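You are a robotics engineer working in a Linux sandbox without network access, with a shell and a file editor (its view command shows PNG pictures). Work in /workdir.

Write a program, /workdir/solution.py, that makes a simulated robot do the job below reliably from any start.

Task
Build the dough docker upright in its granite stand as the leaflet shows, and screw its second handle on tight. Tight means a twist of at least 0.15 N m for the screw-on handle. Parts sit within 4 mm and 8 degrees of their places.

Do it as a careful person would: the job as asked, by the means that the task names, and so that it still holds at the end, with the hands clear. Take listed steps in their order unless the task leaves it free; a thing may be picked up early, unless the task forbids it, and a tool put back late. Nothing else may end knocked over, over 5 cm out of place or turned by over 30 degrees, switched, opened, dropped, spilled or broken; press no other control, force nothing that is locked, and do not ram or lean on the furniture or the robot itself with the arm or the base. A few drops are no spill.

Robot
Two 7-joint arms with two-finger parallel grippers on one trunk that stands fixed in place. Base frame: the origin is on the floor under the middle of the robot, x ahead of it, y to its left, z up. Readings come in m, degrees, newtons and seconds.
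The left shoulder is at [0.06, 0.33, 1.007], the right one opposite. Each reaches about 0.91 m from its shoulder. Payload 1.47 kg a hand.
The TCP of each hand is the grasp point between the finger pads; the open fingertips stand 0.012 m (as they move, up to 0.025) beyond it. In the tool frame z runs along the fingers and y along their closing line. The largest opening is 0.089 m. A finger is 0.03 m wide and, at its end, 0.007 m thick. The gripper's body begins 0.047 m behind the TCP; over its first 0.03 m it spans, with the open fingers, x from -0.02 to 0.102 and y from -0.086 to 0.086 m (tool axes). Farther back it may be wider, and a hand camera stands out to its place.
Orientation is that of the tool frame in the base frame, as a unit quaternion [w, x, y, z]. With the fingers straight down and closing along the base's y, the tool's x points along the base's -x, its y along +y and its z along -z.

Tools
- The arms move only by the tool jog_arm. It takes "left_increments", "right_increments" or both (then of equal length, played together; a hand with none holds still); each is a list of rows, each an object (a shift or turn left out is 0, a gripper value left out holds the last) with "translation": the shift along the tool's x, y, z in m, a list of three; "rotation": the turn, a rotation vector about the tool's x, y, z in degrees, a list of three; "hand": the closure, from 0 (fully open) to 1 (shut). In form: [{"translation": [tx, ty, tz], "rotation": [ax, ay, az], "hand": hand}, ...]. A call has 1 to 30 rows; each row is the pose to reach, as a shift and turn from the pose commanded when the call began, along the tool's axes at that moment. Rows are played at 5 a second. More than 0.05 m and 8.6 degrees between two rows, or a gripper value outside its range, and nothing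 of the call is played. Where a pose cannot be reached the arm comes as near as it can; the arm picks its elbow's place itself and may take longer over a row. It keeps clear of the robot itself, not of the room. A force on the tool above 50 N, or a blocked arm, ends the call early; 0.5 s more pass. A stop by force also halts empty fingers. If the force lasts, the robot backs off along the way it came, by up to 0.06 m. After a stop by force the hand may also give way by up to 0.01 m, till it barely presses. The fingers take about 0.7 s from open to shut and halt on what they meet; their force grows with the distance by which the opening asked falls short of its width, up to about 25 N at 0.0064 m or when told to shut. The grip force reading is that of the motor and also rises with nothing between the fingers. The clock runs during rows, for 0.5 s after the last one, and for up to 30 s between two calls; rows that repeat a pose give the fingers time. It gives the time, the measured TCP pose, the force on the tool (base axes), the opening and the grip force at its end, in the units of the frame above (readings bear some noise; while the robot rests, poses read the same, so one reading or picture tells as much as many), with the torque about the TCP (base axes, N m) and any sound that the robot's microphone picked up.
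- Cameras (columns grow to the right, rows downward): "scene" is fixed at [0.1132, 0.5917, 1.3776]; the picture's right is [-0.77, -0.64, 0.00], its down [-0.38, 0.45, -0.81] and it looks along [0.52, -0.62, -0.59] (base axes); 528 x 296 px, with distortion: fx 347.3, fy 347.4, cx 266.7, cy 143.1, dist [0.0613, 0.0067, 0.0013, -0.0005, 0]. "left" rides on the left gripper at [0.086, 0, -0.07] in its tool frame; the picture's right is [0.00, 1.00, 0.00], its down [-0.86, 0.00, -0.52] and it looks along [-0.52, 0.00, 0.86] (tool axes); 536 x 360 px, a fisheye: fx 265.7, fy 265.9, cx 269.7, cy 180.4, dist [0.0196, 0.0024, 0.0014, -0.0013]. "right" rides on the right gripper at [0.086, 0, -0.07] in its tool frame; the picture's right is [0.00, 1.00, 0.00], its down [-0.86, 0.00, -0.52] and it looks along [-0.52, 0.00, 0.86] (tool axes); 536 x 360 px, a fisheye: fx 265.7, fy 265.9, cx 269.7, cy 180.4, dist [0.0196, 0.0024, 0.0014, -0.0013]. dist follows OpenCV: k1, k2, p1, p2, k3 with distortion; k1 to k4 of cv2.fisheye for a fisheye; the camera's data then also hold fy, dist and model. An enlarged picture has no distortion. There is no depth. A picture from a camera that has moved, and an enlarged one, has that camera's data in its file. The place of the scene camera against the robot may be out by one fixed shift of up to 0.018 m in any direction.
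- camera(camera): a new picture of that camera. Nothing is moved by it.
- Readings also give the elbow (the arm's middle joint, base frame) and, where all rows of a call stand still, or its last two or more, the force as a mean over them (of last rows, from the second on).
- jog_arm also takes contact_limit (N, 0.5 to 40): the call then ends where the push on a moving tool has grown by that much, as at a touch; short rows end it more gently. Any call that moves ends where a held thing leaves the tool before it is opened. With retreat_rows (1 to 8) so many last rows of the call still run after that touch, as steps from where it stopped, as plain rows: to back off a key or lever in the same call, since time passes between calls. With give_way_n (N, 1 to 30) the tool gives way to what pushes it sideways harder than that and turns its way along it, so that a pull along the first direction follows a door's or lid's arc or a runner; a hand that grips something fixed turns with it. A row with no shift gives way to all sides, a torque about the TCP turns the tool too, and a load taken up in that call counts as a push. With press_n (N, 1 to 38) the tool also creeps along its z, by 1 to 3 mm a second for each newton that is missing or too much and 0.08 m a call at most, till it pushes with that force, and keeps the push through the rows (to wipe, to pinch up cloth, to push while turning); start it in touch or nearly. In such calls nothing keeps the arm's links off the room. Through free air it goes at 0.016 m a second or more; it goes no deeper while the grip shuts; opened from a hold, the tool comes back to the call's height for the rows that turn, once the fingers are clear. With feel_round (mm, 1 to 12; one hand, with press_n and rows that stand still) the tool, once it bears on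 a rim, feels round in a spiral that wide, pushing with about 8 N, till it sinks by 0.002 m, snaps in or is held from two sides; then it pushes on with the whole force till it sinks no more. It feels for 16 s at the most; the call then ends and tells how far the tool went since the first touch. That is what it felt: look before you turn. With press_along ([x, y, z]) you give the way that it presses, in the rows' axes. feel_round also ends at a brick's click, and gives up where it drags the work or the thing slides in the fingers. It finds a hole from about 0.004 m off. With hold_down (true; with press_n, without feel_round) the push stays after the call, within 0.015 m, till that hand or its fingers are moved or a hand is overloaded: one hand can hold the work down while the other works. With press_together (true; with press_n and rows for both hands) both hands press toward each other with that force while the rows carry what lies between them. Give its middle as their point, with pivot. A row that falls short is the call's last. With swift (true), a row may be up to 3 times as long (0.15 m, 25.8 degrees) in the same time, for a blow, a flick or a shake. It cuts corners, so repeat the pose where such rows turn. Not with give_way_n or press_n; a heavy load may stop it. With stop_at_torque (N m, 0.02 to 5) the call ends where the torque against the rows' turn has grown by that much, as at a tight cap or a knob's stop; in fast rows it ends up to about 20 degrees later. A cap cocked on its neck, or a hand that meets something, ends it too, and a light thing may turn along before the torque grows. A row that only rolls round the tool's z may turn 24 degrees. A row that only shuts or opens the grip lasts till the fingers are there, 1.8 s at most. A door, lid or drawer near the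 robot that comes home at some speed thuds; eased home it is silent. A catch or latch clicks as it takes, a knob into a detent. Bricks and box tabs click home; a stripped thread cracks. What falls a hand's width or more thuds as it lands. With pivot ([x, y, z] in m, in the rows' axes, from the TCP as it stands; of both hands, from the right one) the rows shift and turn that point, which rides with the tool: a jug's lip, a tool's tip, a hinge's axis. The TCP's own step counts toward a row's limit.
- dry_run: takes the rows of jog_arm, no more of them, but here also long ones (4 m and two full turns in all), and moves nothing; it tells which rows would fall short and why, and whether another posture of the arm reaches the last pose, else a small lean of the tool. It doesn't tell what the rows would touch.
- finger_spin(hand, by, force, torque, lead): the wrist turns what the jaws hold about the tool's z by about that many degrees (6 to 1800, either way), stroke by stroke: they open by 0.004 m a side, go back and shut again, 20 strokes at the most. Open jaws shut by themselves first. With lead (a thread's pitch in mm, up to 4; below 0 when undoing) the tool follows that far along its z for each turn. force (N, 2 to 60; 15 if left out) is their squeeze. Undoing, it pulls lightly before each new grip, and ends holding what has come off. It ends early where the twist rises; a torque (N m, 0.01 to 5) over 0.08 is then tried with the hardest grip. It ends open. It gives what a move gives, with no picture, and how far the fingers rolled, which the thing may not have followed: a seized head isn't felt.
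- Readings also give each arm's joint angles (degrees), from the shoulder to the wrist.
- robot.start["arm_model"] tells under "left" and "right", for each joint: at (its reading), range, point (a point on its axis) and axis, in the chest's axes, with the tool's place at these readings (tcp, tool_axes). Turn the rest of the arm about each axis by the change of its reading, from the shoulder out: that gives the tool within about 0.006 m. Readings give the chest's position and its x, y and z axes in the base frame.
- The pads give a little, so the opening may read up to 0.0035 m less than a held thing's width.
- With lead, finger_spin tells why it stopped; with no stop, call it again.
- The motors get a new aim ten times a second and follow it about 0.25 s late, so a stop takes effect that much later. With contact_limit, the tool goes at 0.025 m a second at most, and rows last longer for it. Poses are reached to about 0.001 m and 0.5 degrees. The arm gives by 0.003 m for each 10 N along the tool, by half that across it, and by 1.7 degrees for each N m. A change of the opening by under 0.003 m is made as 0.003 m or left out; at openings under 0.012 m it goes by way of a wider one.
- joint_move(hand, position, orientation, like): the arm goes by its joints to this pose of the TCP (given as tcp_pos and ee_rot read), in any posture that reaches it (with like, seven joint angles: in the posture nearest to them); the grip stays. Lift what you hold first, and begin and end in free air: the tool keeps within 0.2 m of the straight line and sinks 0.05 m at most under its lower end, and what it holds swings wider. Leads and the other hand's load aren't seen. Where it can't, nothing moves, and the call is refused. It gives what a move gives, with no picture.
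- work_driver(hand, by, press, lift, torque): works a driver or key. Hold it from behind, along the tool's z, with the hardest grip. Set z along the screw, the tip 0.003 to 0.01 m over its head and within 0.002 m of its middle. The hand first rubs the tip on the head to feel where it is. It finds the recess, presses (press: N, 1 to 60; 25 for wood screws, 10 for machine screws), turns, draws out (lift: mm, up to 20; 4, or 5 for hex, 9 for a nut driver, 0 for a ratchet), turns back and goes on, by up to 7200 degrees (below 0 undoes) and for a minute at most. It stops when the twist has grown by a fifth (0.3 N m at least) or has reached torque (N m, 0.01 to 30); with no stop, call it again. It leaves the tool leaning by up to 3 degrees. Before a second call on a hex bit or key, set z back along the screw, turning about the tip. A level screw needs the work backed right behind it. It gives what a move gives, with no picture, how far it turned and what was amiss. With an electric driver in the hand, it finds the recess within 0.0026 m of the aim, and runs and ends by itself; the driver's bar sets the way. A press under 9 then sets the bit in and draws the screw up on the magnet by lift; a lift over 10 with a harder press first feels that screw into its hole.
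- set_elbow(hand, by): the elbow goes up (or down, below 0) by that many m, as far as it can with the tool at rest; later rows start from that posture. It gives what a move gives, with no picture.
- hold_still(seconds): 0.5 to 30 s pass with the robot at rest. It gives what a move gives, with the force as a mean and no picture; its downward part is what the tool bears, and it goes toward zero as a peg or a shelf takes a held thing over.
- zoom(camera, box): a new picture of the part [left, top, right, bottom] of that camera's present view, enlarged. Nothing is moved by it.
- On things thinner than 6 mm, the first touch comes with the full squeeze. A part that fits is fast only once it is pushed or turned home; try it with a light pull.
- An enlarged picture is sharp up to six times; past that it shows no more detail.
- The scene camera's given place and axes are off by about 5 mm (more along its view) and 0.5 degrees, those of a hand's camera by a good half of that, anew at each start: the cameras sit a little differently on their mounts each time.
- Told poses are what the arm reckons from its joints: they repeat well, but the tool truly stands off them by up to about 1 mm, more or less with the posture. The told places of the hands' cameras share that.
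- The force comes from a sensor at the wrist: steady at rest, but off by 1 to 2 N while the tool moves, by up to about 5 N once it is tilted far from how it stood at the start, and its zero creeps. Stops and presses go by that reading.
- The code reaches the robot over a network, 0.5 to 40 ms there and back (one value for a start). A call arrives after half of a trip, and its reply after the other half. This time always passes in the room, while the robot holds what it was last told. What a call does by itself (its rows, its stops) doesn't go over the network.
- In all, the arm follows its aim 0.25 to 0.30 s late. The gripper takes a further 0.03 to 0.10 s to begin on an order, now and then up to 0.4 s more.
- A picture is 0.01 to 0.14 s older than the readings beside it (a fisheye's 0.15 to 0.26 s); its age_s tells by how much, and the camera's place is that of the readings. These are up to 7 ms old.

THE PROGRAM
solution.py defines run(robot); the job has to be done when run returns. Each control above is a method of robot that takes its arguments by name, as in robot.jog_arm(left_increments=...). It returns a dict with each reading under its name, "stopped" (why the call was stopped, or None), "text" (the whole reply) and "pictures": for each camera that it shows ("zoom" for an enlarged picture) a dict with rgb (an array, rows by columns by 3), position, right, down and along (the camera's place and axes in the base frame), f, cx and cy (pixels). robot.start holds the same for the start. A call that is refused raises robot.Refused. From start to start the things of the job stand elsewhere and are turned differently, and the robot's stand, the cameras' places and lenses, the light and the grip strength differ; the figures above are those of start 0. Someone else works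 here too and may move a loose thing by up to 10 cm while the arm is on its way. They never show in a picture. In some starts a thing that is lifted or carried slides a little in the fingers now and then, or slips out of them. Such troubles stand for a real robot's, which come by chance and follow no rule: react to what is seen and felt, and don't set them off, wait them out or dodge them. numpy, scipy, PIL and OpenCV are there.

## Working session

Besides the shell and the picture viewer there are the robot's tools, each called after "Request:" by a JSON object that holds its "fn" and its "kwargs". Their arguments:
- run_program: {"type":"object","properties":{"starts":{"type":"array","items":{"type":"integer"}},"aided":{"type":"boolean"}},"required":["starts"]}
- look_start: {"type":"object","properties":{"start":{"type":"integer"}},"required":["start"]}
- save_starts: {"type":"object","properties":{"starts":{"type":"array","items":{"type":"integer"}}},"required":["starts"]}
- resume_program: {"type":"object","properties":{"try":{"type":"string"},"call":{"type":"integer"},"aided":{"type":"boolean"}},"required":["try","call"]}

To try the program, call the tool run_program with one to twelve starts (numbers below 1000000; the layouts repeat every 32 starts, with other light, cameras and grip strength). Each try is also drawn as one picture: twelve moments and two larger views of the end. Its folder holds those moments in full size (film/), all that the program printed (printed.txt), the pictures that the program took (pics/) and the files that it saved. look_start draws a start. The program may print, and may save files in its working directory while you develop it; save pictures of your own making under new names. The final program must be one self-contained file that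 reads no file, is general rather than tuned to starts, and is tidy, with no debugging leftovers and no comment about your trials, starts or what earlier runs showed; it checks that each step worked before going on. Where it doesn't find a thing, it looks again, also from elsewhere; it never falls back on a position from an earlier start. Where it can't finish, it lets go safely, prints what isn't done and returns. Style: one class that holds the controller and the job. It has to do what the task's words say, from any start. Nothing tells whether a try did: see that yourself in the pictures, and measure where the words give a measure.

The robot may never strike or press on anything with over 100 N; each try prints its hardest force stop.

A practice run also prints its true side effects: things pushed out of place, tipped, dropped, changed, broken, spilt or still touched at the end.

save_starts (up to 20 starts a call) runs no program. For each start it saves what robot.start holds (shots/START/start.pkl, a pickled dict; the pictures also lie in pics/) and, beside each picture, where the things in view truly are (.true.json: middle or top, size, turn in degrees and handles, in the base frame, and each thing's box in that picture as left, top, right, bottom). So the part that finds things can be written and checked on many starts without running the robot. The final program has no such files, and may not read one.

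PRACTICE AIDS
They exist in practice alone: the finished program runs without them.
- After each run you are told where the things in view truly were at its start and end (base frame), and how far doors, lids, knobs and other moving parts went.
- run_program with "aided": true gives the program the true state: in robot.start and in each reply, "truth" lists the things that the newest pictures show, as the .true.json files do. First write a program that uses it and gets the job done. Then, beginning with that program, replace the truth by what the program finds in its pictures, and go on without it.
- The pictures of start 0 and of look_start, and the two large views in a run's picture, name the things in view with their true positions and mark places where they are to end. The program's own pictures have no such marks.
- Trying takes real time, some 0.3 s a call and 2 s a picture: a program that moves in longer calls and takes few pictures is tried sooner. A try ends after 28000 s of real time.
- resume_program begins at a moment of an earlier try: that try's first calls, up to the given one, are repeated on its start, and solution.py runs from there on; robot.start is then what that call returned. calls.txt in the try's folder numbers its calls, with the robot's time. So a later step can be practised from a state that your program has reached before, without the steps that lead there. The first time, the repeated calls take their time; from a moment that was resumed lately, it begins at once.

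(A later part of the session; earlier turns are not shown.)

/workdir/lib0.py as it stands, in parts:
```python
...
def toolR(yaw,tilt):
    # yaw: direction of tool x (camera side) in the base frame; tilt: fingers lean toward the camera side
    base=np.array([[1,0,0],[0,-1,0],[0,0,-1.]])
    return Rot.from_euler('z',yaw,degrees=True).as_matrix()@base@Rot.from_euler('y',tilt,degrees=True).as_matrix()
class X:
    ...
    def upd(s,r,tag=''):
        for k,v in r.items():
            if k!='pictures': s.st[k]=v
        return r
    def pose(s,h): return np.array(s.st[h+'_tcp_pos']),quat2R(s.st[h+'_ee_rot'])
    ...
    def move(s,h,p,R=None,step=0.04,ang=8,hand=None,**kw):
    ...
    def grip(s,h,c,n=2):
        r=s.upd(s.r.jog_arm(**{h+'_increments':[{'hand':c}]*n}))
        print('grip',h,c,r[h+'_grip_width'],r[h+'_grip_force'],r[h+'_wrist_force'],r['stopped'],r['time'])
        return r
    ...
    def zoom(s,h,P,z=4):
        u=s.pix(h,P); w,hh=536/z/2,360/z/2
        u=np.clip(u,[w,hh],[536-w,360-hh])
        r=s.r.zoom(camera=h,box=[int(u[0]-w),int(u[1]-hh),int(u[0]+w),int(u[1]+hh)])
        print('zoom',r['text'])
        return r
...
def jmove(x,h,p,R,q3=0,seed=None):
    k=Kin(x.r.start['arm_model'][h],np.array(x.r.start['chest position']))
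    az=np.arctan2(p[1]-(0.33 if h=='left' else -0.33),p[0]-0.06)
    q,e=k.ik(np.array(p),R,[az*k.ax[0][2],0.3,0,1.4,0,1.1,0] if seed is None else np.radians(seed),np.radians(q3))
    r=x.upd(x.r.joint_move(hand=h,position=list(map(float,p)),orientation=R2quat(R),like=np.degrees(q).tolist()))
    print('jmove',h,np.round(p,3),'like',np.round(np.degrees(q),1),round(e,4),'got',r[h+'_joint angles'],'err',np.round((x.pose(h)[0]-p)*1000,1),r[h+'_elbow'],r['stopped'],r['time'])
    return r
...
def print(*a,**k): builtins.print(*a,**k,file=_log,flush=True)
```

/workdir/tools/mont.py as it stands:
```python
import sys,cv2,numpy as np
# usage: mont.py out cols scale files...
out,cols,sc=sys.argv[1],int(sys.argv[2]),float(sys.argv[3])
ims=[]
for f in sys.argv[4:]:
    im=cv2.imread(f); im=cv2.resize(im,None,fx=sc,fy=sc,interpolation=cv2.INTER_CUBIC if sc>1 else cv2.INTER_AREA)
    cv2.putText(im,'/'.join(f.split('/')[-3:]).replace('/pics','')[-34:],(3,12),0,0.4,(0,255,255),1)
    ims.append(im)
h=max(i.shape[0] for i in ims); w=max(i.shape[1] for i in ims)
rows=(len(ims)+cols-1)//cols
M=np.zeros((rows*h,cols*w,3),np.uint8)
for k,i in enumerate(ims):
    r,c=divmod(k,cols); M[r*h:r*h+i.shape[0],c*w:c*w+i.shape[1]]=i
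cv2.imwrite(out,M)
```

```bash
cd /workdir && cat src/geo.py && cat tools/off.py && cat tools/cal2.py && cat tools/lst.py
```

```text
from types import SimpleNamespace as Record

import cv2
import numpy as np
from scipy.spatial.transform import Rotation

MM = 1e-3
UP = np.array([0.0, 0.0, 1.0])


# ---------------------------------------------------------------- geometry
def unit(v):
    return v / (np.linalg.norm(v, axis=-1, keepdims=True) + 1e-12)


def frame(place=(0, 0, 0), turn=(0, 0, 0)):
    """A 4 x 4 pose from a place and a rotation vector in degrees."""
    pose = np.eye(4)
    pose[:3, :3] = Rotation.from_rotvec(turn, degrees=True).as_matrix()
    pose[:3, 3] = place
    return pose


def spin(degrees):
    return frame(turn=(0, 0, degrees))


def shifted(pose, by):
    pose = np.array(pose)
    pose[..., :3, 3] += by
    return pose


def apply(pose, points):
    return points @ np.swapaxes(pose[..., :3, :3], -1, -2) + (pose[..., None, :3, 3] if pose.ndim > 2 else pose[:3, 3])


def angle(a, b):
    return np.degrees(np.arccos(np.clip(np.sum(unit(a) * unit(b), axis=-1), -1, 1)))


def grid(*axes):
    return np.stack(np.meshgrid(*axes, indexing="ij"), -1).reshape(-1, len(axes)).astype(float)


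def polyline(corners, step):
    """Points along a line through the corners, and its direction at each: rows of six."""
    rows = []
    for a, b in zip(np.array(corners[:-1], float), np.array(corners[1:], float)):
        count = max(1, round(np.linalg.norm(b - a) / step))
        rows += [np.r_[a + (b - a) * (i + 0.5) / count, unit(b - a)] for i in range(count)]
    return np.array(rows)


def rim(half, z, square=False, count=32):
    """A level circle or square round the z axis, as rows of point and direction."""
    if square:
        return polyline([(x * half, y * half, z) for x, y in ((1, 1), (-1, 1), (-1, -1), (1, -1), (1, 1))], 8 * half / count)
    a = np.arange(count) * 2 * np.pi / count
    return np.stack([half * np.cos(a), half * np.sin(a), 0 * a + z, -np.sin(a), np.cos(a), 0 * a], 1)


def spiked_rim(z):
    """The top outline of a spiked wheel."""
    tooth = polyline([(0.0199, -0.0023, z), (0.0267, -0.0011, z), (0.0267, 0.0011, z), (0.0199, 0.0023, z),
                      (0.0184, 0.0080, z)], 0.003)
    tooth[-2:, :2] = unit(tooth[-2:, :2]) * 0.02
    return np.vstack([np.c_[apply(spin(a), tooth[:, :3]), apply(spin(a), tooth[:, 3:])] for a in range(0, 360, 30)])


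def depth_outside(solids, points):
    """Signed distance to a stack of prisms (z from, z to, half width, corner radius)."""
    best = np.inf
    for z0, z1, half, corner in solids:
        q = np.abs(points[..., :2]) - (half - corner)
        side = np.linalg.norm(np.maximum(q, 0), axis=-1) + np.minimum(q.max(-1), 0) - corner
        best = np.minimum(best, np.maximum(side, np.maximum(z0 - points[..., 2], points[..., 2] - z1)))
    return best


def visible_edges(shape, eye):
    """The edges of a shape that an eye (in the shape's frame) sees."""
    rows = [shape.edges]
    for z0, z1, half, corner in shape.solids if shape.sides else ():
        away = np.hypot(eye[0], eye[1])
        for side in (-1, 1) if away > 1.5 * half else ():
            a = np.arctan2(eye[1], eye[0]) + side * np.arccos(half / away)
            out = np.array([np.cos(a), np.sin(a)])
            x, y = np.sign(out) * (half - corner) + corner * out
            z = np.linspace(z0, z1, int(np.clip((z1 - z0) / 0.003, 3, 20)) + 2)[1:-1]
            rows.append(np.c_[grid([x], [y], z), np.tile(UP, (len(z), 1))])
    rows = np.vstack(rows)
    steps = np.array([1.5, 3, 6, 10, 15, 21, 28, 38, 50, 65, 85])[:, None, None] * MM
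    on_way = rows[:, :3] + unit(eye - rows[:, :3]) * steps
    return rows[depth_outside(shape.solids, on_way).min(0) > -0.35 * MM]


def project(view, points):
    """Pixels of points in the base frame."""
    local = (points - view.pose[:3, 3]) @ view.pose[:3, :3]
    if view.dist is None:
        flat = local[..., :2] / np.maximum(local[..., 2:], 1e-3)
    else:
        a = np.arctan2(np.linalg.norm(local[..., :2], axis=-1), local[..., 2])
        flat = unit(local[..., :2]) * (a * np.polyval(np.r_[view.dist[::-1], 1], a * a))[..., None]
    return flat * view.focal + view.centre


def sample(image, pixels):
    """An image's values at any array of pixels; zero outside it."""
    flat = pixels.reshape(-1, 2).astype(np.float32)
    padded = np.pad(flat, ((0, -len(flat) % 512), (0, 0))).reshape(-1, 512, 2)
    values = cv2.remap(image, padded, None, cv2.INTER_LINEAR)
    return values.reshape(-1, *image.shape[2:])[:len(flat)].reshape(pixels.shape[:-1] + image.shape[2:])


def contrast(view, pixels, normals, blur=1.0):
    """How strongly the colour changes across the given directions, less the change along them."""
    if blur not in view.slopes:
        smooth = cv2.GaussianBlur(view.rgb, (0, 0), blur)
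        gx, gy = (cv2.Sobel(smooth, cv2.CV_32F, d, 1 - d) * (blur / 8) for d in (1, 0))
        view.slopes[blur] = np.dstack([(gx * gx - gy * gy).sum(2), 2 * (gx * gy).sum(2)]) * view.clear[..., None]
    slope = sample(view.slopes[blur], pixels)
    nx, ny = normals[..., 0], normals[..., 1]
    return np.sqrt(np.maximum(slope[..., 0] * (nx * nx - ny * ny) + slope[..., 1] * 2 * nx * ny, 0))


def drawn_edges(view, shape, pose):
    """A shape's visible edges in a view: own-frame points, pixels, normals, and pixels a metre."""
    rows = visible_edges(shape, apply(np.linalg.inv(pose), view.pose[:3, 3]))
    pixels = project(view, apply(pose, rows[:, :3]))
    along = unit(project(view, apply(pose, rows[:, :3] + rows[:, 3:] * 1e-4)) - pixels)
    keep = sample(view.clear, pixels) > 0.5
    scale = view.focal[0] / np.linalg.norm(apply(pose, shape.middle) - view.pose[:3, 3])
    return rows[keep, :3], pixels[keep], np.c_[-along[:, 1], along[:, 0]][keep], scale


def nearest_edges(view, pixels, normals, reach):
    """For each pixel: how far along its normal the likeliest edge lies, and how distinct that is."""
    steps = np.arange(-np.ceil(reach), np.ceil(reach) + 1)
    found = contrast(view, pixels[:, None] + normals[:, None] * steps[:, None], normals[:, None])
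    before, here, after = found[:, :-2], found[:, 1:-1], found[:, 2:]
    worth = here / (here + 6) * ((here >= before) & (here > after)) * np.exp(-(steps[1:-1] / reach) ** 2)
    best = (np.arange(len(pixels)), worth.argmax(1))
    fraction = 0.5 * (after - before)[best] / np.maximum((2 * here - before - after)[best], 1e-6)
    return steps[1:-1][best[1]] + np.clip(fraction, -0.5, 0.5), (here / (here + 3) * (worth > 0))[best]


def nudged(pose, middle, change):
    """The pose shifted (m) and turned (degrees) about the shape's middle, in base axes."""
    about = apply(pose, middle)
    return frame(about + change[:3], change[3:]) @ shifted(pose, -about)


def fit(views, shape, start, slack, reach):
    """Lay a shape's edges on those in the views. Slack is the prior spread of the six freedoms.

    Returns the pose and the share of the edges that were found."""
    change, slack, support = np.zeros(6), np.array(slack, float), 0.0
    probes = np.diag([1e-4] * 3 + [0.1] * 3)
    for shrink in (1, 0.8, 0.6, 0.45, 0.3, 0.2, 0.1, 0):
        pose = nudged(start, shape.middle, change)
        varied = np.array([nudged(start, shape.middle, change + p) for p in probes])
        rows, marks = [], []
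        for view in views:
            points, pixels, normals, scale = drawn_edges(view, shape, pose)
            if len(points) < 8:
                continue
            width = max(2.5, 0.7 * MM * scale, reach * shrink * scale)
            offset, distinct = nearest_edges(view, pixels, normals, width)
            moves = ((project(view, apply(varied, points)) - pixels) * normals).sum(-1).T / probes.diagonal()
            noise = max(0.7, 0.2 * MM * scale)
            rows.append(np.c_[moves / noise, offset / noise, distinct, 0 * offset + 0.4 * width / noise])
            marks.append(distinct * np.exp(-0.5 * (offset / (1.5 * noise)) ** 2))
        if not rows:
            return start, 0.0
        rows, step = np.vstack(rows), np.zeros(6)
        moves, (offset, distinct, spread) = rows[:, :6], rows[:, 6:].T
        for _ in range(3):
            weight = 0.3 * distinct ** 2 / (1 + ((offset - moves @ step) / spread) ** 2) ** 2
            step = np.linalg.solve(moves.T * weight @ moves + np.diag(slack ** -2),
                                   moves.T * weight @ offset - change / slack ** 2)
        change, support = change + step, float(np.concatenate(marks).mean())
    return nudged(start, shape.middle, change), support


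def search(views, shape, poses, shifts, step):
    """How well the edges match for each of the poses at each of the shifts, which lie a step apart."""
    marks = np.zeros((len(poses), len(shifts)))
    for i, pose in enumerate(poses):
        counted = 0
        for view in views:
            points, _, normals, scale = drawn_edges(view, shape, pose)
            every = len(points) // 80 + 1
            if len(points) >= 8:
                pixels = project(view, apply(pose, points[::every]) + shifts[:, None])
                found = contrast(view, pixels, normals[::every], float(np.clip(round(0.5 * step * scale), 1, 8)))
                marks[i] += (found / (found + 8)).mean(1) * len(points)
                counted += len(points)
        marks[i] /= max(counted, 1)
    return marks


def shape_of(name, solids, marks=(), sides=True, **more):
    """A rigid thing: prisms stacked along its z axis, with the edges that a camera can find."""
    edges = list(marks)
    for z0, z1, half, corner in solids if sides else ():
        square = corner < half
        inset = 0.3 * corner if square else 0.15 * MM
        count = int(np.clip(half / 0.0004, 8, 48)) // 4 * 4
        edges += [rim(half - inset, z, square, count) for z in (z0 + inset, z1 - inset)]
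    top = max(s[1] for s in solids)
    return Record(name=name, solids=solids, edges=np.vstack(edges), sides=sides, length=top,
                  middle=np.array([0, 0, (solids[0][0] + solids[0][1]) / 2]), **more)


WHEEL = shape_of("spiked wheel", [(0, 0.009, 0.0267, 0.0267)], [spiked_rim(0.009), rim(0.0054, 0.0087, count=24)], sides=False)
SPACER = shape_of("red spacer", [(0, 0.009, 0.015, 0.015)], [rim(0.0058, 0.0087, count=24)])
COLLAR = shape_of("steel collar", [(0, 0.009, 0.016, 0.016)], [rim(0.0060, 0.0088, count=24)])
STAND = shape_of("granite stand", [(0, 0.042, 0.06, 0)], [rim(0.0154, 0.042, True)])
HANDLE = shape_of("screw-on handle", [(0.012, 0.072, 0.013, 0.002), (0, 0.012, 0.014, 0.014)])
AXLE = shape_of("axle", [(0, 0.066, 0.013, 0.002), (0.066, 0.072, 0.016, 0.016), (0.072, 0.201, 0.005, 0.005), (0.201, 0.211, 0.0036, 0.0036)])
import sys,pickle,json,glob; sys.path[:0]=['/workdir/src','/workdir/tools']
from geo import *
def mkview(p,c=np.zeros(6)):
    C=np.array([p['right'],p['down'],p['along']],float).T; u,_,vt=np.linalg.svd(C); T=np.eye(4); T[:3,:3]=u@vt; T[:3,3]=p['position']
    clear=np.zeros(p['rgb'].shape[:2],np.float32); clear[4:-4,4:-4]=1
    return Record(rgb=p['rgb'].astype(np.float32),told=T,pose=T@frame(c[:3],c[3:]),focal=np.array([p['f'],p.get('fy',p['f'])]),centre=np.array([p['cx'],p['cy']])-OFF,dist=np.array(p['dist']) if p.get('model')=='fisheye' else None,clear=clear,slopes={})
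OFF=0.0
def draw(view,items,sc=1):
    im=cv2.resize(np.clip(view.rgb,0,255).astype(np.uint8)[...,::-1],None,fx=sc,fy=sc,interpolation=cv2.INTER_CUBIC).copy()
    for shape,pose in items:
        for u in drawn_edges(view,shape,pose)[1]:
            cv2.circle(im,tuple(int(round(16*((a+0.5)*sc-0.5))) for a in u),16,(0,255,0),-1,shift=4)
    return im
def tile(ims,cols,out='/workdir/out/m.png',size=None):
    if size: ims=[cv2.resize(i,(size,int(size*i.shape[0]/i.shape[1])),interpolation=cv2.INTER_AREA) for i in ims]
    h=max(i.shape[0] for i in ims); w=max(i.shape[1] for i in ims); rows=(len(ims)+cols-1)//cols
    M=np.zeros((rows*h,cols*w,3),np.uint8)
    for k,i in enumerate(ims):
        r,c=divmod(k,cols); M[r*h:r*h+i.shape[0],c*w:c*w+i.shape[1]]=i
    cv2.imwrite(out,M)
def truth(s):
    seen={}
    for f in glob.glob(f'/workdir/shots/{s%32}/pics/*.true.json'):
        for t in json.load(open(f))['things']: seen[(t['name'],tuple(t['centre']))]=t
    return list(seen.values())
import os; os.environ['OMP_NUM_THREADS']='1'; os.environ['OPENBLAS_NUM_THREADS']='1'
from off import *
def calib(pics,things,verbose=True,c0=None):
    c=np.zeros(6) if c0 is None else c0.copy(); poses=[T.copy() for _,T in things]
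    views=[mkview(p,c) for p in pics]
    for it,reach in enumerate((0.002,0.002,0.0012,0.001)):
        obs=[]
        for v in views: v.pose=v.told@frame(c[:3],c[3:])
        for k,(sh,_) in enumerate(things):
            for i,v in enumerate(views):
                px=project(v,apply(poses[k],sh.edges[:,:3]))
                if (sample(v.clear,px)>0.5).mean()<0.8: continue
                T=poses[k]
                if it<2:
                    a=np.arange(-10,11,1.5)*MM; sf=grid(a,a,[0]); T=shifted(T,sf[search([v],sh,[T],sf,0.0015)[0].argmax()])
                T,s=fit([v],sh,T,[0.004,0.004,0.003,0.3,0.3,3],reach)
                if s<0.4: continue
                pts,px,n,sc=drawn_edges(v,sh,T); off,d=nearest_edges(v,px,n,2.5); ok=(d>0.5)&(np.abs(off)<1.5)
                obs.append((i,k,pts[ok],(px+n*off[:,None])[ok],n[ok]))
        N=6+4*len(things)
        for _ in range(4):
            H=np.eye(N)*1e-3; g=np.zeros(N); allr=[]
            for i,k,pts,px,n in obs:
                v=views[i]
                def r(x):
                    v.pose=v.told@frame(c[:3]+x[:3]*MM,c[3:]+x[3:6]); T=nudged(poses[k],things[k][0].middle,np.r_[x[6:9]*MM,0,0,x[9]])
                    return ((project(v,apply(T,pts))-px)*n).sum(1)
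                r0=r(np.zeros(10)); J=np.array([(r(e*0.01)-r0)/0.01 for e in np.eye(10)]).T; w=1/(1+(r0/(3 if it==0 else 1))**2)
                idx=np.r_[0:6,6+4*k:10+4*k]; H[np.ix_(idx,idx)]+=J.T*w@J; g[idx]-=J.T*w@r0; allr.append(r0)
            x=np.linalg.solve(H,g); c=c+np.r_[x[:3]*MM,x[3:6]]
            poses=[nudged(poses[k],things[k][0].middle,np.r_[x[6+4*k:9+4*k]*MM,0,0,x[9+4*k]]) for k in range(len(things))]
    print(len(obs),'med px',np.median(np.abs(np.concatenate(allr))).round(2),(c[:3]/MM).round(2),c[3:].round(2))
    used={o[1] for o in obs}
    if verbose: print('  pos-truth',[(things[k][0].name[:3],((poses[k]-things[k][1])[:3,3]*1e3).round(1).tolist()) for k in used])
    return c,poses
def things_of(s):
    out=[]
    for t in truth(s):
        sh={x.name:x for x in (WHEEL,SPACER,COLLAR,STAND)}.get(t['name'])
        if sh and not t['tilt']: out.append((sh,frame([*t['centre'][:2],t['foot_top_z'][0]],(0,0,t['yaw']))))
    return out
if __name__=='__main__':
    m=pickle.load(open(sys.argv[1],'rb')); cal={}; th=things_of(int(sys.argv[2])); ims=[]
    for h in ('right','left'):
        pics=[e['pic'] for e in m if e['h']==h and e['tag'] in('ba','spacer','collar','wheel','stand')]
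        cal[h],poses=calib(pics,th); calib(pics[::2],th,0,cal[h]); calib(pics[1::2],th,0,cal[h])
        ims+=[draw(mkview(p,cal[h]),[(a[0],T) for a,T in zip(th,poses)]) for p in pics[3:5]]
    pickle.dump(cal,open(sys.argv[1].replace('meta','cal'),'wb')); tile(ims,4,size=450)
import json,sys,glob
for s in sys.argv[1:]:
    seen={}
    for f in glob.glob(f'shots/{s}/pics/*.true.json'):
        for t in json.load(open(f))['things']:
            seen[(t['name'],tuple(t['centre']))]=t
    print('start',s)
    names={}
    for k,t in sorted(seen.items()):
        names.setdefault(t['name'],[]).append(t)
    for n,ts in names.items():
        print('  ',n,len(ts),ts[0]['size'],' '.join(f"({t['centre'][0]:.3f},{t['centre'][1]:.3f},{t['centre'][2]:.3f} y{t['yaw']:.0f}"+(f" T{t['tilt']}" if t['tilt'] else '')+")" for t in ts), [k for k in ts[0] if k not in('name','centre','size','yaw','tilt','foot_top_z','box')])
```

View /workdir/start0/pics/000_scene.png

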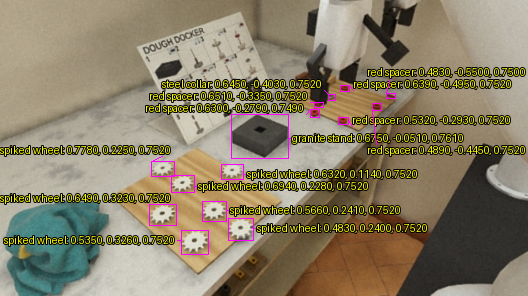

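View /workdir/out/m.png

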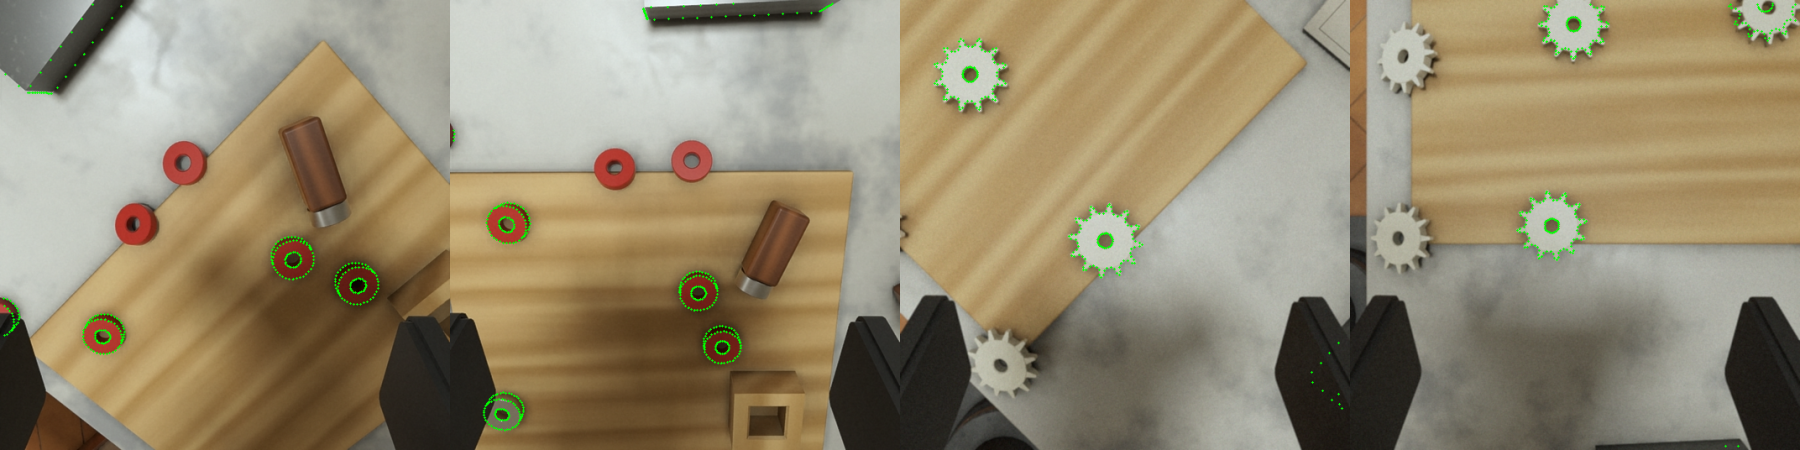

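```bash
cd /workdir && python3 tools/lst.py 0 1 2 3 4 5 6 7 8 9 10 11 12 13 14 15 | cut -c1-330; sed -n '/^def run/,$p' solution.py
```

```text
start 0
   docker axle 1 [0.032, 0.032, 0.211] (0.751,-0.550,0.853 y-85) []
   granite stand 1 [0.12, 0.12, 0.042] (0.675,-0.051,0.761 y-86) []
   red spacer 6 [0.03, 0.03, 0.009] (0.483,-0.550,0.750 y-75 T25) (0.489,-0.445,0.752 y-21) (0.532,-0.293,0.752 y-134) (0.630,-0.279,0.749 y176 T20) (0.639,-0.495,0.752 y-32) (0.651,-0.335,0.752 y122) []
   spiked wheel 7 [0.056, 0.056, 0.009] (0.483,0.240,0.752 y-150) (0.535,0.326,0.752 y-92) (0.566,0.241,0.752 y-178) (0.632,0.114,0.752 y-18) (0.649,0.323,0.752 y-95) (0.694,0.228,0.752 y126) (0.778,0.225,0.752 y170) []
   steel collar 1 [0.032, 0.032, 0.009] (0.645,-0.403,0.752 y79) []
start 1
   docker axle 1 [0.032, 0.032, 0.211] (0.725,-0.256,0.853 y148) []
   granite stand 1 [0.12, 0.12, 0.042] (0.642,0.010,0.761 y27) []
   red spacer 6 [0.03, 0.03, 0.009] (0.449,-0.309,0.752 y28) (0.506,-0.400,0.752 y-63) (0.591,-0.451,0.750 y97 T24) (0.595,-0.400,0.752 y44) (0.605,-0.303,0.752 y-101) (0.634,-0.205,0.752 y-120) []
   spiked wheel 7 [0.056, 0.056, 0.009] (0.424,0.406,0.751 y-20 T19) (0.455,0.217,0.752 y129) (0.490,0.315,0.752 y-90) (0.524,0.434,0.752 y49) (0.550,0.207,0.752 y-57) (0.566,0.309,0.752 y167) (0.670,0.377,0.752 y-32) []
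   steel collar 1 [0.032, 0.032, 0.009] (0.433,-0.395,0.752 y-134) []
start 2
   docker axle 1 [0.032, 0.032, 0.211] (0.776,-0.398,0.845 y-115) []
   granite stand 1 [0.12, 0.12, 0.042] (0.596,-0.088,0.761 y72) []
   red spacer 6 [0.03, 0.03, 0.009] (0.423,-0.466,0.750 y-82 T22) (0.471,-0.383,0.752 y171) (0.522,-0.466,0.752 y45) (0.544,-0.368,0.752 y-178) (0.552,-0.247,0.752 y-51) (0.637,-0.352,0.752 y-36) []
   spiked wheel 7 [0.056, 0.056, 0.009] (0.440,0.187,0.752 y-57) (0.444,0.294,0.752 y-30) (0.451,0.394,0.752 y138) (0.545,0.185,0.752 y-179) (0.546,0.267,0.752 y21) (0.556,0.401,0.752 y11 T21) (0.719,0.222,0.752 y-130) []
   steel collar 1 [0.032, 0.032, 0.009] (0.470,-0.239,0.752 y4) []
start 3
   docker axle 1 [0.032, 0.032, 0.211] (0.893,-0.352,0.845 y176) []
   granite stand 1 [0.12, 0.12, 0.042] (0.705,-0.113,0.761 y-120) []
   red spacer 6 [0.03, 0.03, 0.009] (0.538,-0.403,0.752 y33) (0.552,-0.465,0.752 y117) (0.634,-0.468,0.752 y-169) (0.641,-0.371,0.752 y83) (0.678,-0.541,0.752 y-117) (0.689,-0.279,0.750 y-70 T25) []
   spiked wheel 7 [0.056, 0.056, 0.009] (0.525,0.153,0.751 y-76 T19) (0.525,0.333,0.751 y-50 T19) (0.621,0.307,0.752 y-131) (0.702,0.097,0.752 y-79) (0.733,0.198,0.752 y13) (0.747,0.312,0.752 y3) (0.828,0.170,0.752 y-165) []
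   steel collar 1 [0.032, 0.032, 0.009] (0.545,-0.550,0.751 y-173 T25) []
start 4
   docker axle 1 [0.032, 0.032, 0.211] (0.771,-0.251,0.845 y-42) []
   granite stand 1 [0.12, 0.12, 0.042] (0.562,0.048,0.761 y54) []
   red spacer 6 [0.03, 0.03, 0.009] (0.437,-0.265,0.752 y135) (0.453,-0.178,0.752 y-11) (0.488,-0.295,0.752 y82) (0.492,-0.401,0.750 y82 T23) (0.614,-0.394,0.752 y174) (0.637,-0.230,0.752 y3) []
   spiked wheel 7 [0.056, 0.056, 0.009] (0.452,0.489,0.752 y87) (0.477,0.353,0.752 y-2) (0.527,0.470,0.752 y-173) (0.557,0.397,0.752 y-4) (0.565,0.272,0.752 y-5) (0.640,0.361,0.752 y117) (0.697,0.227,0.750 y45 T17) []
   steel collar 1 [0.032, 0.032, 0.009] (0.599,-0.345,0.752 y10) []
start 5
   docker axle 1 [0.032, 0.032, 0.211] (0.710,-0.196,0.853 y98) []
   granite stand 1 [0.12, 0.12, 0.042] (0.628,0.057,0.761 y-56) []
   red spacer 6 [0.03, 0.03, 0.009] (0.497,-0.344,0.752 y-93) (0.502,-0.389,0.752 y93) (0.520,-0.134,0.750 y125 T24) (0.601,-0.208,0.752 y-28) (0.638,-0.399,0.752 y-54) (0.676,-0.297,0.752 y-72) []
   spiked wheel 7 [0.056, 0.056, 0.009] (0.495,0.362,0.752 y-112) (0.513,0.236,0.751 y92 T18) (0.572,0.483,0.752 y-26) (0.608,0.392,0.752 y63) (0.631,0.255,0.752 y-110) (0.692,0.479,0.752 y142) (0.733,0.342,0.752 y-144) []
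   steel collar 1 [0.032, 0.032, 0.009] (0.655,-0.226,0.752 y78) []
start 6
   docker axle 1 [0.032, 0.032, 0.211] (0.656,-0.522,0.821 y-85 T46) []
   granite stand 1 [0.12, 0.12, 0.042] (0.587,0.050,0.761 y127) []
   red spacer 6 [0.03, 0.03, 0.009] (0.476,-0.243,0.752 y4) (0.508,-0.355,0.752 y-50) (0.523,-0.182,0.750 y58 T25) (0.550,-0.291,0.752 y-137) (0.573,-0.438,0.752 y-36) (0.601,-0.297,0.752 y173) []
   spiked wheel 7 [0.056, 0.056, 0.009] (0.387,0.189,0.752 y176) (0.418,0.433,0.752 y-58) (0.423,0.276,0.752 y31) (0.527,0.210,0.752 y-137) (0.540,0.315,0.752 y-90) (0.561,0.385,0.752 y2) (0.656,0.325,0.752 y180) []
   steel collar 1 [0.032, 0.032, 0.009] (0.371,-0.319,0.750 y-141 T21) []
start 7
   docker axle 1 [0.032, 0.032, 0.211] (0.644,-0.143,0.853 y-45) []
   granite stand 1 [0.12, 0.12, 0.042] (0.532,0.076,0.761 y90) []
   red spacer 6 [0.03, 0.03, 0.009] (0.376,-0.189,0.752 y87) (0.382,-0.271,0.752 y143) (0.438,-0.341,0.752 y-180) (0.518,-0.186,0.752 y-16) (0.577,-0.251,0.752 y-4) (0.584,-0.163,0.752 y-34) []
   spiked wheel 7 [0.056, 0.056, 0.009] (0.376,0.478,0.751 y104 T20) (0.386,0.246,0.752 y-177) (0.403,0.356,0.752 y-122) (0.521,0.230,0.751 y-44 T19) (0.523,0.481,0.752 y4) (0.544,0.332,0.752 y-134) (0.641,0.318,0.752 y151) []
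   steel collar 1 [0.032, 0.032, 0.009] (0.494,-0.402,0.744 y151) []
start 8
   docker axle 1 [0.032, 0.032, 0.211] (0.776,-0.213,0.853 y67) []
   granite stand 1 [0.12, 0.12, 0.042] (0.644,0.013,0.761 y106) []
   red spacer 6 [0.03, 0.03, 0.009] (0.472,-0.255,0.750 y-146 T21) (0.505,-0.437,0.752 y163) (0.528,-0.370,0.752 y-140) (0.595,-0.412,0.752 y144) (0.618,-0.312,0.752 y67) (0.695,-0.406,0.752 y74) []
   spiked wheel 7 [0.056, 0.056, 0.009] (0.471,0.210,0.750 y-67 T16) (0.508,0.330,0.752 y-4) (0.604,0.411,0.752 y-120) (0.617,0.229,0.752 y-168) (0.640,0.315,0.752 y-90) (0.702,0.417,0.752 y11) (0.742,0.316,0.752 y81) []
   steel collar 1 [0.032, 0.032, 0.009] (0.559,-0.266,0.752 y-99) []
start 9
   docker axle 1 [0.032, 0.032, 0.211] (0.801,-0.009,0.758 y-85 T87) []
   granite stand 1 [0.12, 0.12, 0.042] (0.688,0.095,0.761 y144) []
   red spacer 6 [0.03, 0.03, 0.009] (0.523,-0.207,0.750 y57 T22) (0.584,-0.215,0.752 y56) (0.586,-0.292,0.752 y160) (0.649,-0.323,0.752 y-113) (0.727,-0.255,0.752 y43) (0.736,-0.313,0.752 y-27) []
   spiked wheel 7 [0.056, 0.056, 0.009] (0.528,0.354,0.752 y92) (0.550,0.462,0.752 y129) (0.596,0.249,0.752 y-180) (0.673,0.351,0.752 y-93) (0.706,0.470,0.752 y177) (0.708,0.275,0.752 y-97) (0.786,0.445,0.752 y-141) []
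   steel collar 1 [0.032, 0.032, 0.009] (0.688,-0.400,0.751 y-100 T24) []
start 10
   docker axle 1 [0.032, 0.032, 0.211] (0.687,-0.521,0.820 y90 T46) []
   granite stand 1 [0.12, 0.12, 0.042] (0.607,-0.047,0.761 y30) []
   red spacer 6 [0.03, 0.03, 0.009] (0.437,-0.399,0.752 y119) (0.509,-0.403,0.752 y-173) (0.552,-0.182,0.751 y132 T31) (0.587,-0.453,0.750 y160 T21) (0.624,-0.349,0.752 y-132) (0.636,-0.245,0.752 y-12) []
   spiked wheel 7 [0.056, 0.056, 0.009] (0.432,0.332,0.752 y60) (0.485,0.244,0.752 y-91) (0.556,0.417,0.752 y125) (0.600,0.327,0.752 y-110) (0.609,0.240,0.752 y-149) (0.651,0.417,0.752 y-82) (0.698,0.329,0.752 y64) []
   steel collar 1 [0.032, 0.032, 0.009] (0.433,-0.335,0.752 y-169) []
start 11
   docker axle 1 [0.032, 0.032, 0.211] (0.751,-0.313,0.853 y77) []
   granite stand 1 [0.12, 0.12, 0.042] (0.725,0.032,0.761 y93) []
   red spacer 6 [0.03, 0.03, 0.009] (0.486,-0.217,0.752 y80) (0.487,-0.447,0.752 y48 T32) (0.516,-0.361,0.752 y111) (0.595,-0.233,0.752 y-169) (0.650,-0.239,0.752 y-108) (0.686,-0.180,0.751 y5 T27) []
   spiked wheel 7 [0.056, 0.056, 0.009] (0.493,0.242,0.752 y89) (0.527,0.331,0.752 y-90) (0.552,0.417,0.752 y57) (0.639,0.444,0.752 y93) (0.651,0.193,0.750 y153 T17) (0.682,0.329,0.752 y-91) (0.766,0.389,0.752 y-24) []
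   steel collar 1 [0.032, 0.032, 0.009] (0.678,-0.303,0.752 y-17) []
start 12
   docker axle 1 [0.032, 0.032, 0.211] (0.797,-0.358,0.845 y-112) []
   granite stand 1 [0.12, 0.12, 0.042] (0.552,-0.066,0.761 y167) []
   red spacer 6 [0.03, 0.03, 0.009] (0.428,-0.249,0.752 y-101) (0.482,-0.332,0.752 y9) (0.501,-0.477,0.752 y-169) (0.543,-0.229,0.750 y-112 T22) (0.552,-0.467,0.752 y100) (0.571,-0.303,0.752 y158) []
   spiked wheel 7 [0.056, 0.056, 0.009] (0.428,0.279,0.752 y7 T21) (0.445,0.366,0.752 y-99) (0.500,0.140,0.752 y-104) (0.590,0.153,0.752 y-143) (0.590,0.265,0.752 y-90) (0.590,0.353,0.752 y-90) (0.702,0.364,0.752 y156) []
   steel collar 1 [0.032, 0.032, 0.009] (0.598,-0.411,0.752 y-56) []
start 13
   docker axle 1 [0.032, 0.032, 0.211] (0.799,-0.307,0.845 y119) []
   granite stand 1 [0.12, 0.12, 0.042] (0.641,-0.038,0.761 y93) []
   red spacer 6 [0.03, 0.03, 0.009] (0.422,-0.179,0.744 y127) (0.476,-0.246,0.752 y18) (0.558,-0.204,0.751 y-168 T30) (0.615,-0.198,0.750 y66 T21) (0.622,-0.301,0.752 y177) (0.643,-0.350,0.752 y75) []
   spiked wheel 7 [0.056, 0.056, 0.009] (0.424,0.190,0.751 y-90 T18) (0.428,0.333,0.752 y1 T21) (0.439,0.416,0.752 y1) (0.544,0.200,0.752 y-52) (0.561,0.358,0.752 y179) (0.622,0.443,0.752 y83) (0.715,0.372,0.752 y34) []
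   steel collar 1 [0.032, 0.032, 0.009] (0.453,-0.418,0.752 y-98) []
start 14
   docker axle 1 [0.032, 0.032, 0.211] (0.793,-0.575,0.853 y81) []
   granite stand 1 [0.12, 0.12, 0.042] (0.644,-0.179,0.761 y-125) []
   red spacer 6 [0.03, 0.03, 0.009] (0.478,-0.543,0.752 y-25 T33) (0.539,-0.403,0.752 y-154) (0.545,-0.325,0.749 y40 T20) (0.574,-0.475,0.752 y-66) (0.643,-0.452,0.752 y-128) (0.680,-0.598,0.751 y-7 T30) []
   spiked wheel 7 [0.056, 0.056, 0.009] (0.480,0.249,0.752 y68) (0.530,0.057,0.752 y-88) (0.544,0.146,0.752 y-142) (0.631,0.043,0.752 y-31) (0.650,0.236,0.752 y-154) (0.681,0.139,0.752 y137) (0.781,0.170,0.752 y142) []
   steel collar 1 [0.032, 0.032, 0.009] (0.562,-0.593,0.752 y137) []
start 15
   docker axle 1 [0.032, 0.032, 0.211] (0.820,-0.310,0.845 y-102) []
   granite stand 1 [0.12, 0.12, 0.042] (0.729,0.024,0.761 y-1) []
   red spacer 6 [0.03, 0.03, 0.009] (0.473,-0.255,0.750 y-107 T23) (0.486,-0.202,0.752 y-1) (0.529,-0.428,0.752 y-73) (0.582,-0.326,0.752 y-76) (0.691,-0.349,0.752 y119) (0.694,-0.264,0.752 y151) []
   spiked wheel 7 [0.056, 0.056, 0.009] (0.490,0.309,0.752 y-14) (0.527,0.203,0.752 y90) (0.567,0.397,0.752 y-86) (0.644,0.177,0.750 y-119 T17) (0.688,0.420,0.752 y-21) (0.703,0.309,0.752 y-5) (0.727,0.197,0.752 y9) []
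   steel collar 1 [0.032, 0.032, 0.009] (0.627,-0.394,0.752 y-120) []
def run(robot):
    x=X(robot); meta=[]
    def z(h,tag,P=None,zf=None,box=None):
        r=x.zoom(h,P,zf) if box is None else robot.zoom(camera=h,box=box)
        meta.append(dict(h=h,tag=tag,pic=r['pictures']['zoom'],pose=x.pose(h),w=x.st[h+'_grip_width'],q=x.st[h+'_joint angles']))
    for h,sg in (('right',-1),('left',1)):
        p,R=x.pose(h); x.move(h,[p[0],p[1],1.1],R)
        jmove(x,h,[0.5,0.3*sg,1.1],toolR(0,20))
    for h,sg in (('right',-1),('left',1)):
        P=np.array([0.60,-0.25,0.75]) if h=='right' else np.array([0.56,0.2,0.75])
        for yaw,tilt,d in [(0,31,0.36),(0,10,0.36),(0,45,0.34),(45,31,0.32),(90,31,0.34),(90,10,0.33),(45,10,0.36),(0,20,0.3),(-45,31,0.3),(-90,31,0.33),(-60,12,0.33),(0,31,0.27)]:
            if h=='right' and yaw>0: tilt=min(tilt,15)
            if h=='right' and yaw<0: tilt=31
            x.lookfrom(h,P,d,yaw,tilt); x.upd(robot.hold_still(seconds=0.5))
            z(h,'ba',box=[150,60,390,300])
        x.move(h,[0.72,0.3*sg,1.04] if h=='left' else [0.6,-0.15,1.04],toolR(0,40))
        z(h,'fingers',box=[110,210,430,345]); z(h,'fingerL',box=[120,215,200,320]); z(h,'fingerR',box=[340,215,420,320])
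        if h=='right':
            for c in (0.3,0.5,0.65,0.8,0.9,1.0):
                x.grip(h,c); z(h,'close',box=[170,200,370,345])
            x.grip(h,0)
            for tag,P,views in [('spacer',[0.476,-0.246,0.757],[(0,31),(0,0)]),('collar',[0.453,-0.418,0.757],[(0,25),(0,0)]),('handle',[0.675,-0.25,0.76],[(0,31),(-70,0),(20,0)]),('holder',[0.68,-0.41,0.77],[(0,31),(10,0)]),('stand',[0.641,-0.038,0.782],[(30,31),(30,5)])]:
                for yaw,tilt in views:
                    p,R=x.pose(h); x.move(h,[p[0],p[1],max(p[2],0.93)],R)
                    x.lookfrom(h,P,0.2,yaw,tilt); x.upd(robot.hold_still(seconds=0.5)); z(h,tag,P,{'stand':1.8,'spacer':6,'collar':6}.get(tag,3.5))
            x.move(h,[0.5,-0.3,1.0],toolR(0,20))
            jmove(x,h,[0.66,-0.3,0.95],toolR(180,-30),seed=[0,20,0,80,0,30,-170],q3=-10); x.upd(robot.hold_still(seconds=0.5))
            z(h,'axle',[0.799,-0.307,0.78],4); z(h,'axle',[0.799,-0.307,0.87],2.5); z(h,'axle',[0.799,-0.307,0.94],8)
            x.move(h,[0.6,-0.3,1.05],None)
            jmove(x,h,[0.5,-0.3,1.1],toolR(0,20))
        else:
            for yaw,tilt in [(0,31),(0,0)]:
                P=[0.561,0.358,0.757]; x.lookfrom(h,P,0.2,yaw,tilt); x.upd(robot.hold_still(seconds=0.5)); z(h,'wheel',P,4.3)
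            x.move(h,[0.45,0.25,1.1],toolR(0,20))
            x.move(h,[0.5,0.2,1.1],toolR(-90,70))
            x.move('right',[0.5,-0.1,1.1],toolR(0,0)); x.upd(robot.hold_still(seconds=0.5))
            z(h,'hand',[0.5,-0.1,1.2],1.3); meta[-1]['other']=x.pose('right')
            x.move('right',[0.5,-0.1,1.1],toolR(90,0),hand=0.65); x.upd(robot.hold_still(seconds=0.5))
            z(h,'hand',[0.5,-0.1,1.2],1.3); meta[-1]['other']=x.pose('right')
    pickle.dump(meta,open('meta.pkl','wb'))
```

```bash
cd /workdir && cp solution.py explore_old.py && cat > exp1.py <<'EOF'
def run(robot):
    x=X(robot); meta=[]
    def z(h,tag,P=None,zf=None,box=None):
        x.upd(robot.hold_still(seconds=0.5))
        r=x.zoom(h,P,zf) if box is None else robot.zoom(camera=h,box=box)
        meta.append(dict(h=h,tag=tag,pic=r['pictures']['zoom'],pose=x.pose(h),w=x.st[h+'_grip_width'],q=x.st[h+'_joint angles']))
        pickle.dump(meta,open('meta.pkl','wb'))
    for h,sg in (('right',-1),('left',1)):
        p,R=x.pose(h); x.move(h,[p[0],p[1],1.1],R)
        jmove(x,h,[0.5,0.3*sg,1.1],toolR(0,20))
    h='right'
    A=np.array([0.799,-0.307,0.925]); R=toolR(-18,25)
    x.grip(h,0.5)
    jmove(x,h,A+[0,0,0.09],R); z(h,'pre',box=[150,60,390,300])
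    x.move(h,A,R,step=0.02); z(h,'at',box=[150,100,390,340])
    r=x.grip(h,1.0,3); print(r['text']); z(h,'held',box=[150,100,390,340])
    x.move(h,A+[0,0,0.1],R,step=0.02); z(h,'lift',box=[150,100,390,340])
    print(x.st[h+'_wrist_force'],x.st[h+'_torque'])
    S=np.array([0.641,-0.038,0.925+0.042]); R=toolR(46,25)
    jmove(x,h,S+[0,0,0.06],R); z(h,'over',box=[150,100,390,340])
    x.move(h,S+[0,0,0.008],R,step=0.02); z(h,'over2',box=[200,150,340,290])
    r=x.move(h,S+[0,0,-0.045],R,step=0.004,contact_limit=8); print(r['text'])
    z(h,'in',box=[200,150,340,290])
    x.grip(h,0.5); z(h,'rel',box=[150,100,390,340])
    x.move(h,S+[0,0,0.08],R); z(h,'up',box=[150,100,390,340])
    robot.camera(camera='scene')
EOF
cat lib0.py exp1.py > solution.py
```

```text
(no output)
```

Request:
{"fn": "run_program", "kwargs": {"starts": [13]}}

```text
start 13: the program ran to its end; ended at 36 s after 33 calls; force stops 0; side effects: none; picture: runs/008_start13/film.png
truly, at the start (base frame, m): granite stand middle [0.641, -0.038, 0.761], turned 93.0 degrees; docker axle middle [0.799, -0.307, 0.845], turned 119.0 degrees; spiked wheel middle [0.424, 0.19, 0.751], turned -90.0 degrees; red spacer middle [0.643, -0.35, 0.752], turned 75.0 degrees; spiked wheel middle [0.428, 0.333, 0.752], turned 1.0 degrees; red spacer middle [0.422, -0.179, 0.744], turned 127.0 degrees; spiked wheel middle [0.439, 0.416, 0.752], turned 1.0 degrees; red spacer middle [0.558, -0.204, 0.751], turned -168.0 degrees; spiked wheel middle [0.544, 0.2, 0.752], turned -52.0 degrees; red spacer middle [0.615, -0.198, 0.75], turned 66.0 degrees; spiked wheel middle [0.561, 0.358, 0.752], turned 179.0 degrees; red spacer middle [0.476, -0.246, 0.752], turned 18.0 degrees; spiked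 wheel middle [0.622, 0.443, 0.752], turned 83.0 degrees; red spacer middle [0.622, -0.301, 0.752], turned 177.0 degrees; spiked wheel middle [0.715, 0.372, 0.752], turned 34.0 degrees; steel collar middle [0.453, -0.418, 0.752], turned -98.0 degrees
truly, at the end (base frame, m): granite stand middle [0.641, -0.038, 0.761], turned 93.0 degrees; docker axle middle [0.802, -0.306, 0.845], turned 124.0 degrees; spiked wheel middle [0.424, 0.19, 0.751], turned -90.0 degrees; red spacer middle [0.643, -0.35, 0.752], turned 75.0 degrees; spiked wheel middle [0.428, 0.333, 0.752], turned 1.0 degrees; red spacer middle [0.422, -0.179, 0.744], turned 127.0 degrees; spiked wheel middle [0.439, 0.416, 0.752], turned 1.0 degrees; red spacer middle [0.558, -0.204, 0.751], turned -168.0 degrees; spiked wheel middle [0.544, 0.2, 0.752], turned -52.0 degrees; red spacer middle [0.615, -0.198, 0.75], turned 66.0 degrees; spiked wheel middle [0.561, 0.358, 0.752], turned 179.0 degrees; red spacer middle [0.476, -0.246, 0.752], turned 18.0 degrees; spiked wheel middle [0.622, 0.443, 0.752], turned 83.0 degrees; red spacer middle [0.622, -0.301, 0.752], turned 177.0 degrees; spiked wheel middle [0.715, 0.372, 0.752], turned 34.0 degrees; steel collar middle [0.453, -0.418, 0.752], turned -98.0 degrees
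```

```bash
cd /workdir && cat runs/008_start13/log.txt | cut -c1-330 | grep -v '^zoom'; ls runs/008_start13/pics; python3 tools/mont.py out/m.png 5 0.7 runs/008_start13/pics/*zoom*.png
```

```text
move right [ 0.5762 -0.2908  1.1   ] err [-0.3 -0.7 -0.1] ang 0.0 q [121.9, -36.7, -88.0, 82.6, -36.9, 97.0, -150.8] F [-0.1, -0.4, -0.1] el [0.1961, -0.45, 1.2429] t 1.2
jmove right [ 0.5 -0.3  1.1] like [  4.6 -22.9   0.  124.2  -1.8  58.7   5.3] 0.0 got [4.3, -22.9, 0.3, 124.3, -1.9, 58.7, 5.5] err [0.  0.3 0.2] [-0.0059, -0.3351, 1.2969] None 5.0
move left [0.3774 0.1036 1.1   ] err [ 0.5 -0.2  0.3] ang 0.0 q [57.8, -17.7, -18.4, 112.1, -5.5, 84.9, -139.2] F [0.0, 0.0, -0.3] el [0.0519, 0.3742, 1.3012] t 5.8
jmove left [0.5 0.3 1.1] like [  4.6 -22.9   0.  124.2  -1.8  58.7   5.3] 0.0 got [6.2, -22.8, -1.3, 124.2, -2.7, 58.8, 5.9] err [ 0.3  0.5 -0.1] [-0.0051, 0.338, 1.297] None 9.4
grip right 0.5 0.0445 0.1 [-0.1, 0.0, 0.0] None 10.9
jmove right [ 0.799 -0.307  1.015] like [  4.2  37.8  -0.   64.4 -11.2  55.   26.8] 0.0 got [4.8, 38.1, -1.1, 63.9, -10.3, 55.3, 26.3] err [ 0.1 -0.1 -0.5] [0.281, -0.312, 1.2052] None 13.0
move right [ 0.799 -0.307  0.925] err [0.5 0.2 0.6] ang 0.52 q [5.4, 40.1, -2.3, 75.4, -11.8, 41.4, 29.2] F [-0.3, 0.1, 0.5] el [0.288, -0.311, 1.1971] t 15.6
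grip right 1.0 0.01 24.8 [-0.1, 0.2, 0.0] None 18.2
time: 18.2
left_tcp_pos: [0.5003, 0.3003, 1.1]
left_ee_rot: [-0.002, 0.985, 0.0, 0.173]
left_wrist_force: [-0.1, -0.1, -0.3]
left_mean force: [-0.11, -0.15, -0.36]
left_torque: [0.01, -0.03, 0.01]
left_grip_width: 0.0888
left_grip_force: 0.2
left_joint angles: [6.2, -22.8, -1.3, 124.2, -2.7, 58.8, 5.9]
left_elbow: [-0.0051, 0.338, 1.297]
right_tcp_pos: [0.7994, -0.3069, 0.9253]
right_ee_rot: [0.034, 0.964, -0.152, 0.217]
right_wrist_force: [-0.1, 0.2, 0.0]
right_mean force: [-0.12, 0.09, -0.04]
right_torque: [0.0, -0.02, 0.0]
right_grip_width: 0.01
right_grip_force: 24.8
right_joint angles: [5.4, 40.1, -2.3, 75.4, -11.8, 41.4, 29.2]
right_elbow: [0.288, -0.311, 1.1971]
right joints allow a turn about the tool's z of: [170.0, -220.0]
chest position: [0.0001, -0.0001, 1.007]
chest axes: [[1.0, 0.0, 0.0], [0.0, 1.0, 0.0], [0.0, 0.0, 1.0]]
STOP stopped in row 5 (right hand): the held thing left the tool; the commanded pose is now the measured one
move right [ 0.799 -0.307  1.025] err [ 0.1 -0.4 -4.7] ang 0.35 q [5.0, 38.1, -1.4, 62.9, -9.8, 56.3, 25.8] F [0.0, -0.2, -0.3] el [0.2812, -0.3121, 1.2051] t 20.8
[-0.3, 0.0, 0.0] [0.0, -0.04, 0.0]
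jmove right [ 0.641 -0.038  1.027] like [ 24.3  16.9   0.   94.   12.5  46.4 -28.5] 0.0 got [23.4, 17.0, 1.1, 93.9, 12.2, 46.4, -28.3] err [-0.2  0.9 -0. ] [0.1841, -0.275, 1.2719] None 23.7
move right [ 0.641 -0.038  0.975] err [-0.4 -0.2 -0.5] ang 0.07 q [22.9, 19.1, 1.9, 99.6, 13.5, 38.6, -30.3] F [-0.2, 0.2, 0.0] el [0.1931, -0.272, 1.2668] t 25.9
move right [ 0.641 -0.038  0.922] err [ 0.4  0.3 -0.1] ang 0.07 q [22.4, 22.7, 2.9, 103.3, 14.9, 31.4, -32.4] F [-0.1, -0.1, 0.0] el [0.208, -0.2659, 1.2572] t 30.3
time: 30.3
left_tcp_pos: [0.5004, 0.3003, 1.1001]
left_ee_rot: [-0.002, 0.985, 0.0, 0.173]
left_wrist_force: [0.2, -0.1, -0.4]
left_torque: [0.0, 0.0, 0.0]
left_grip_width: 0.0888
left_grip_force: 0.1
left_joint angles: [6.2, -22.8, -1.3, 124.2, -2.7, 58.8, 5.9]
left_elbow: [-0.0051, 0.338, 1.297]
right_tcp_pos: [0.6414, -0.0377, 0.9219]
right_ee_rot: [-0.085, 0.899, 0.382, 0.199]
right_wrist_force: [-0.1, -0.1, 0.0]
right_torque: [0.01, -0.01, 0.0]
right_grip_width: 0.0
right_grip_force: 18.7
right_joint angles: [22.4, 22.7, 2.9, 103.3, 14.9, 31.4, -32.4]
right_elbow: [0.208, -0.2659, 1.2572]
right joints allow a turn about the tool's z of: [230.0, -190.0]
chest position: [0.0001, -0.0001, 1.007]
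chest axes: [[1.0, 0.0, 0.0], [0.0, 1.0, 0.0], [0.0, 0.0, 1.0]]
grip right 0.5 0.0445 0.0 [-0.1, -0.2, 0.2] None 32.7
move right [ 0.641 -0.038  1.047] err [ 0.  -0.2  0.4] ang 0.1 q [22.4, 16.4, 2.0, 91.5, 11.2, 49.3, -27.4] F [-0.2, -0.2, 0.0] el [0.182, -0.2781, 1.273] t 35.3
000_left.json
000_left.png
000_right.json
000_right.png
000_scene.json
000_scene.png
010_zoom.json
010_zoom.png
014_zoom.json
014_zoom.png
017_zoom.json
017_zoom.png
021_zoom.json
021_zoom.png
024_zoom.json
024_zoom.png
028_zoom.json
028_zoom.png
031_zoom.json
031_zoom.png
035_zoom.json
035_zoom.png
038_zoom.json
038_zoom.png
039_scene.json
039_scene.png
```

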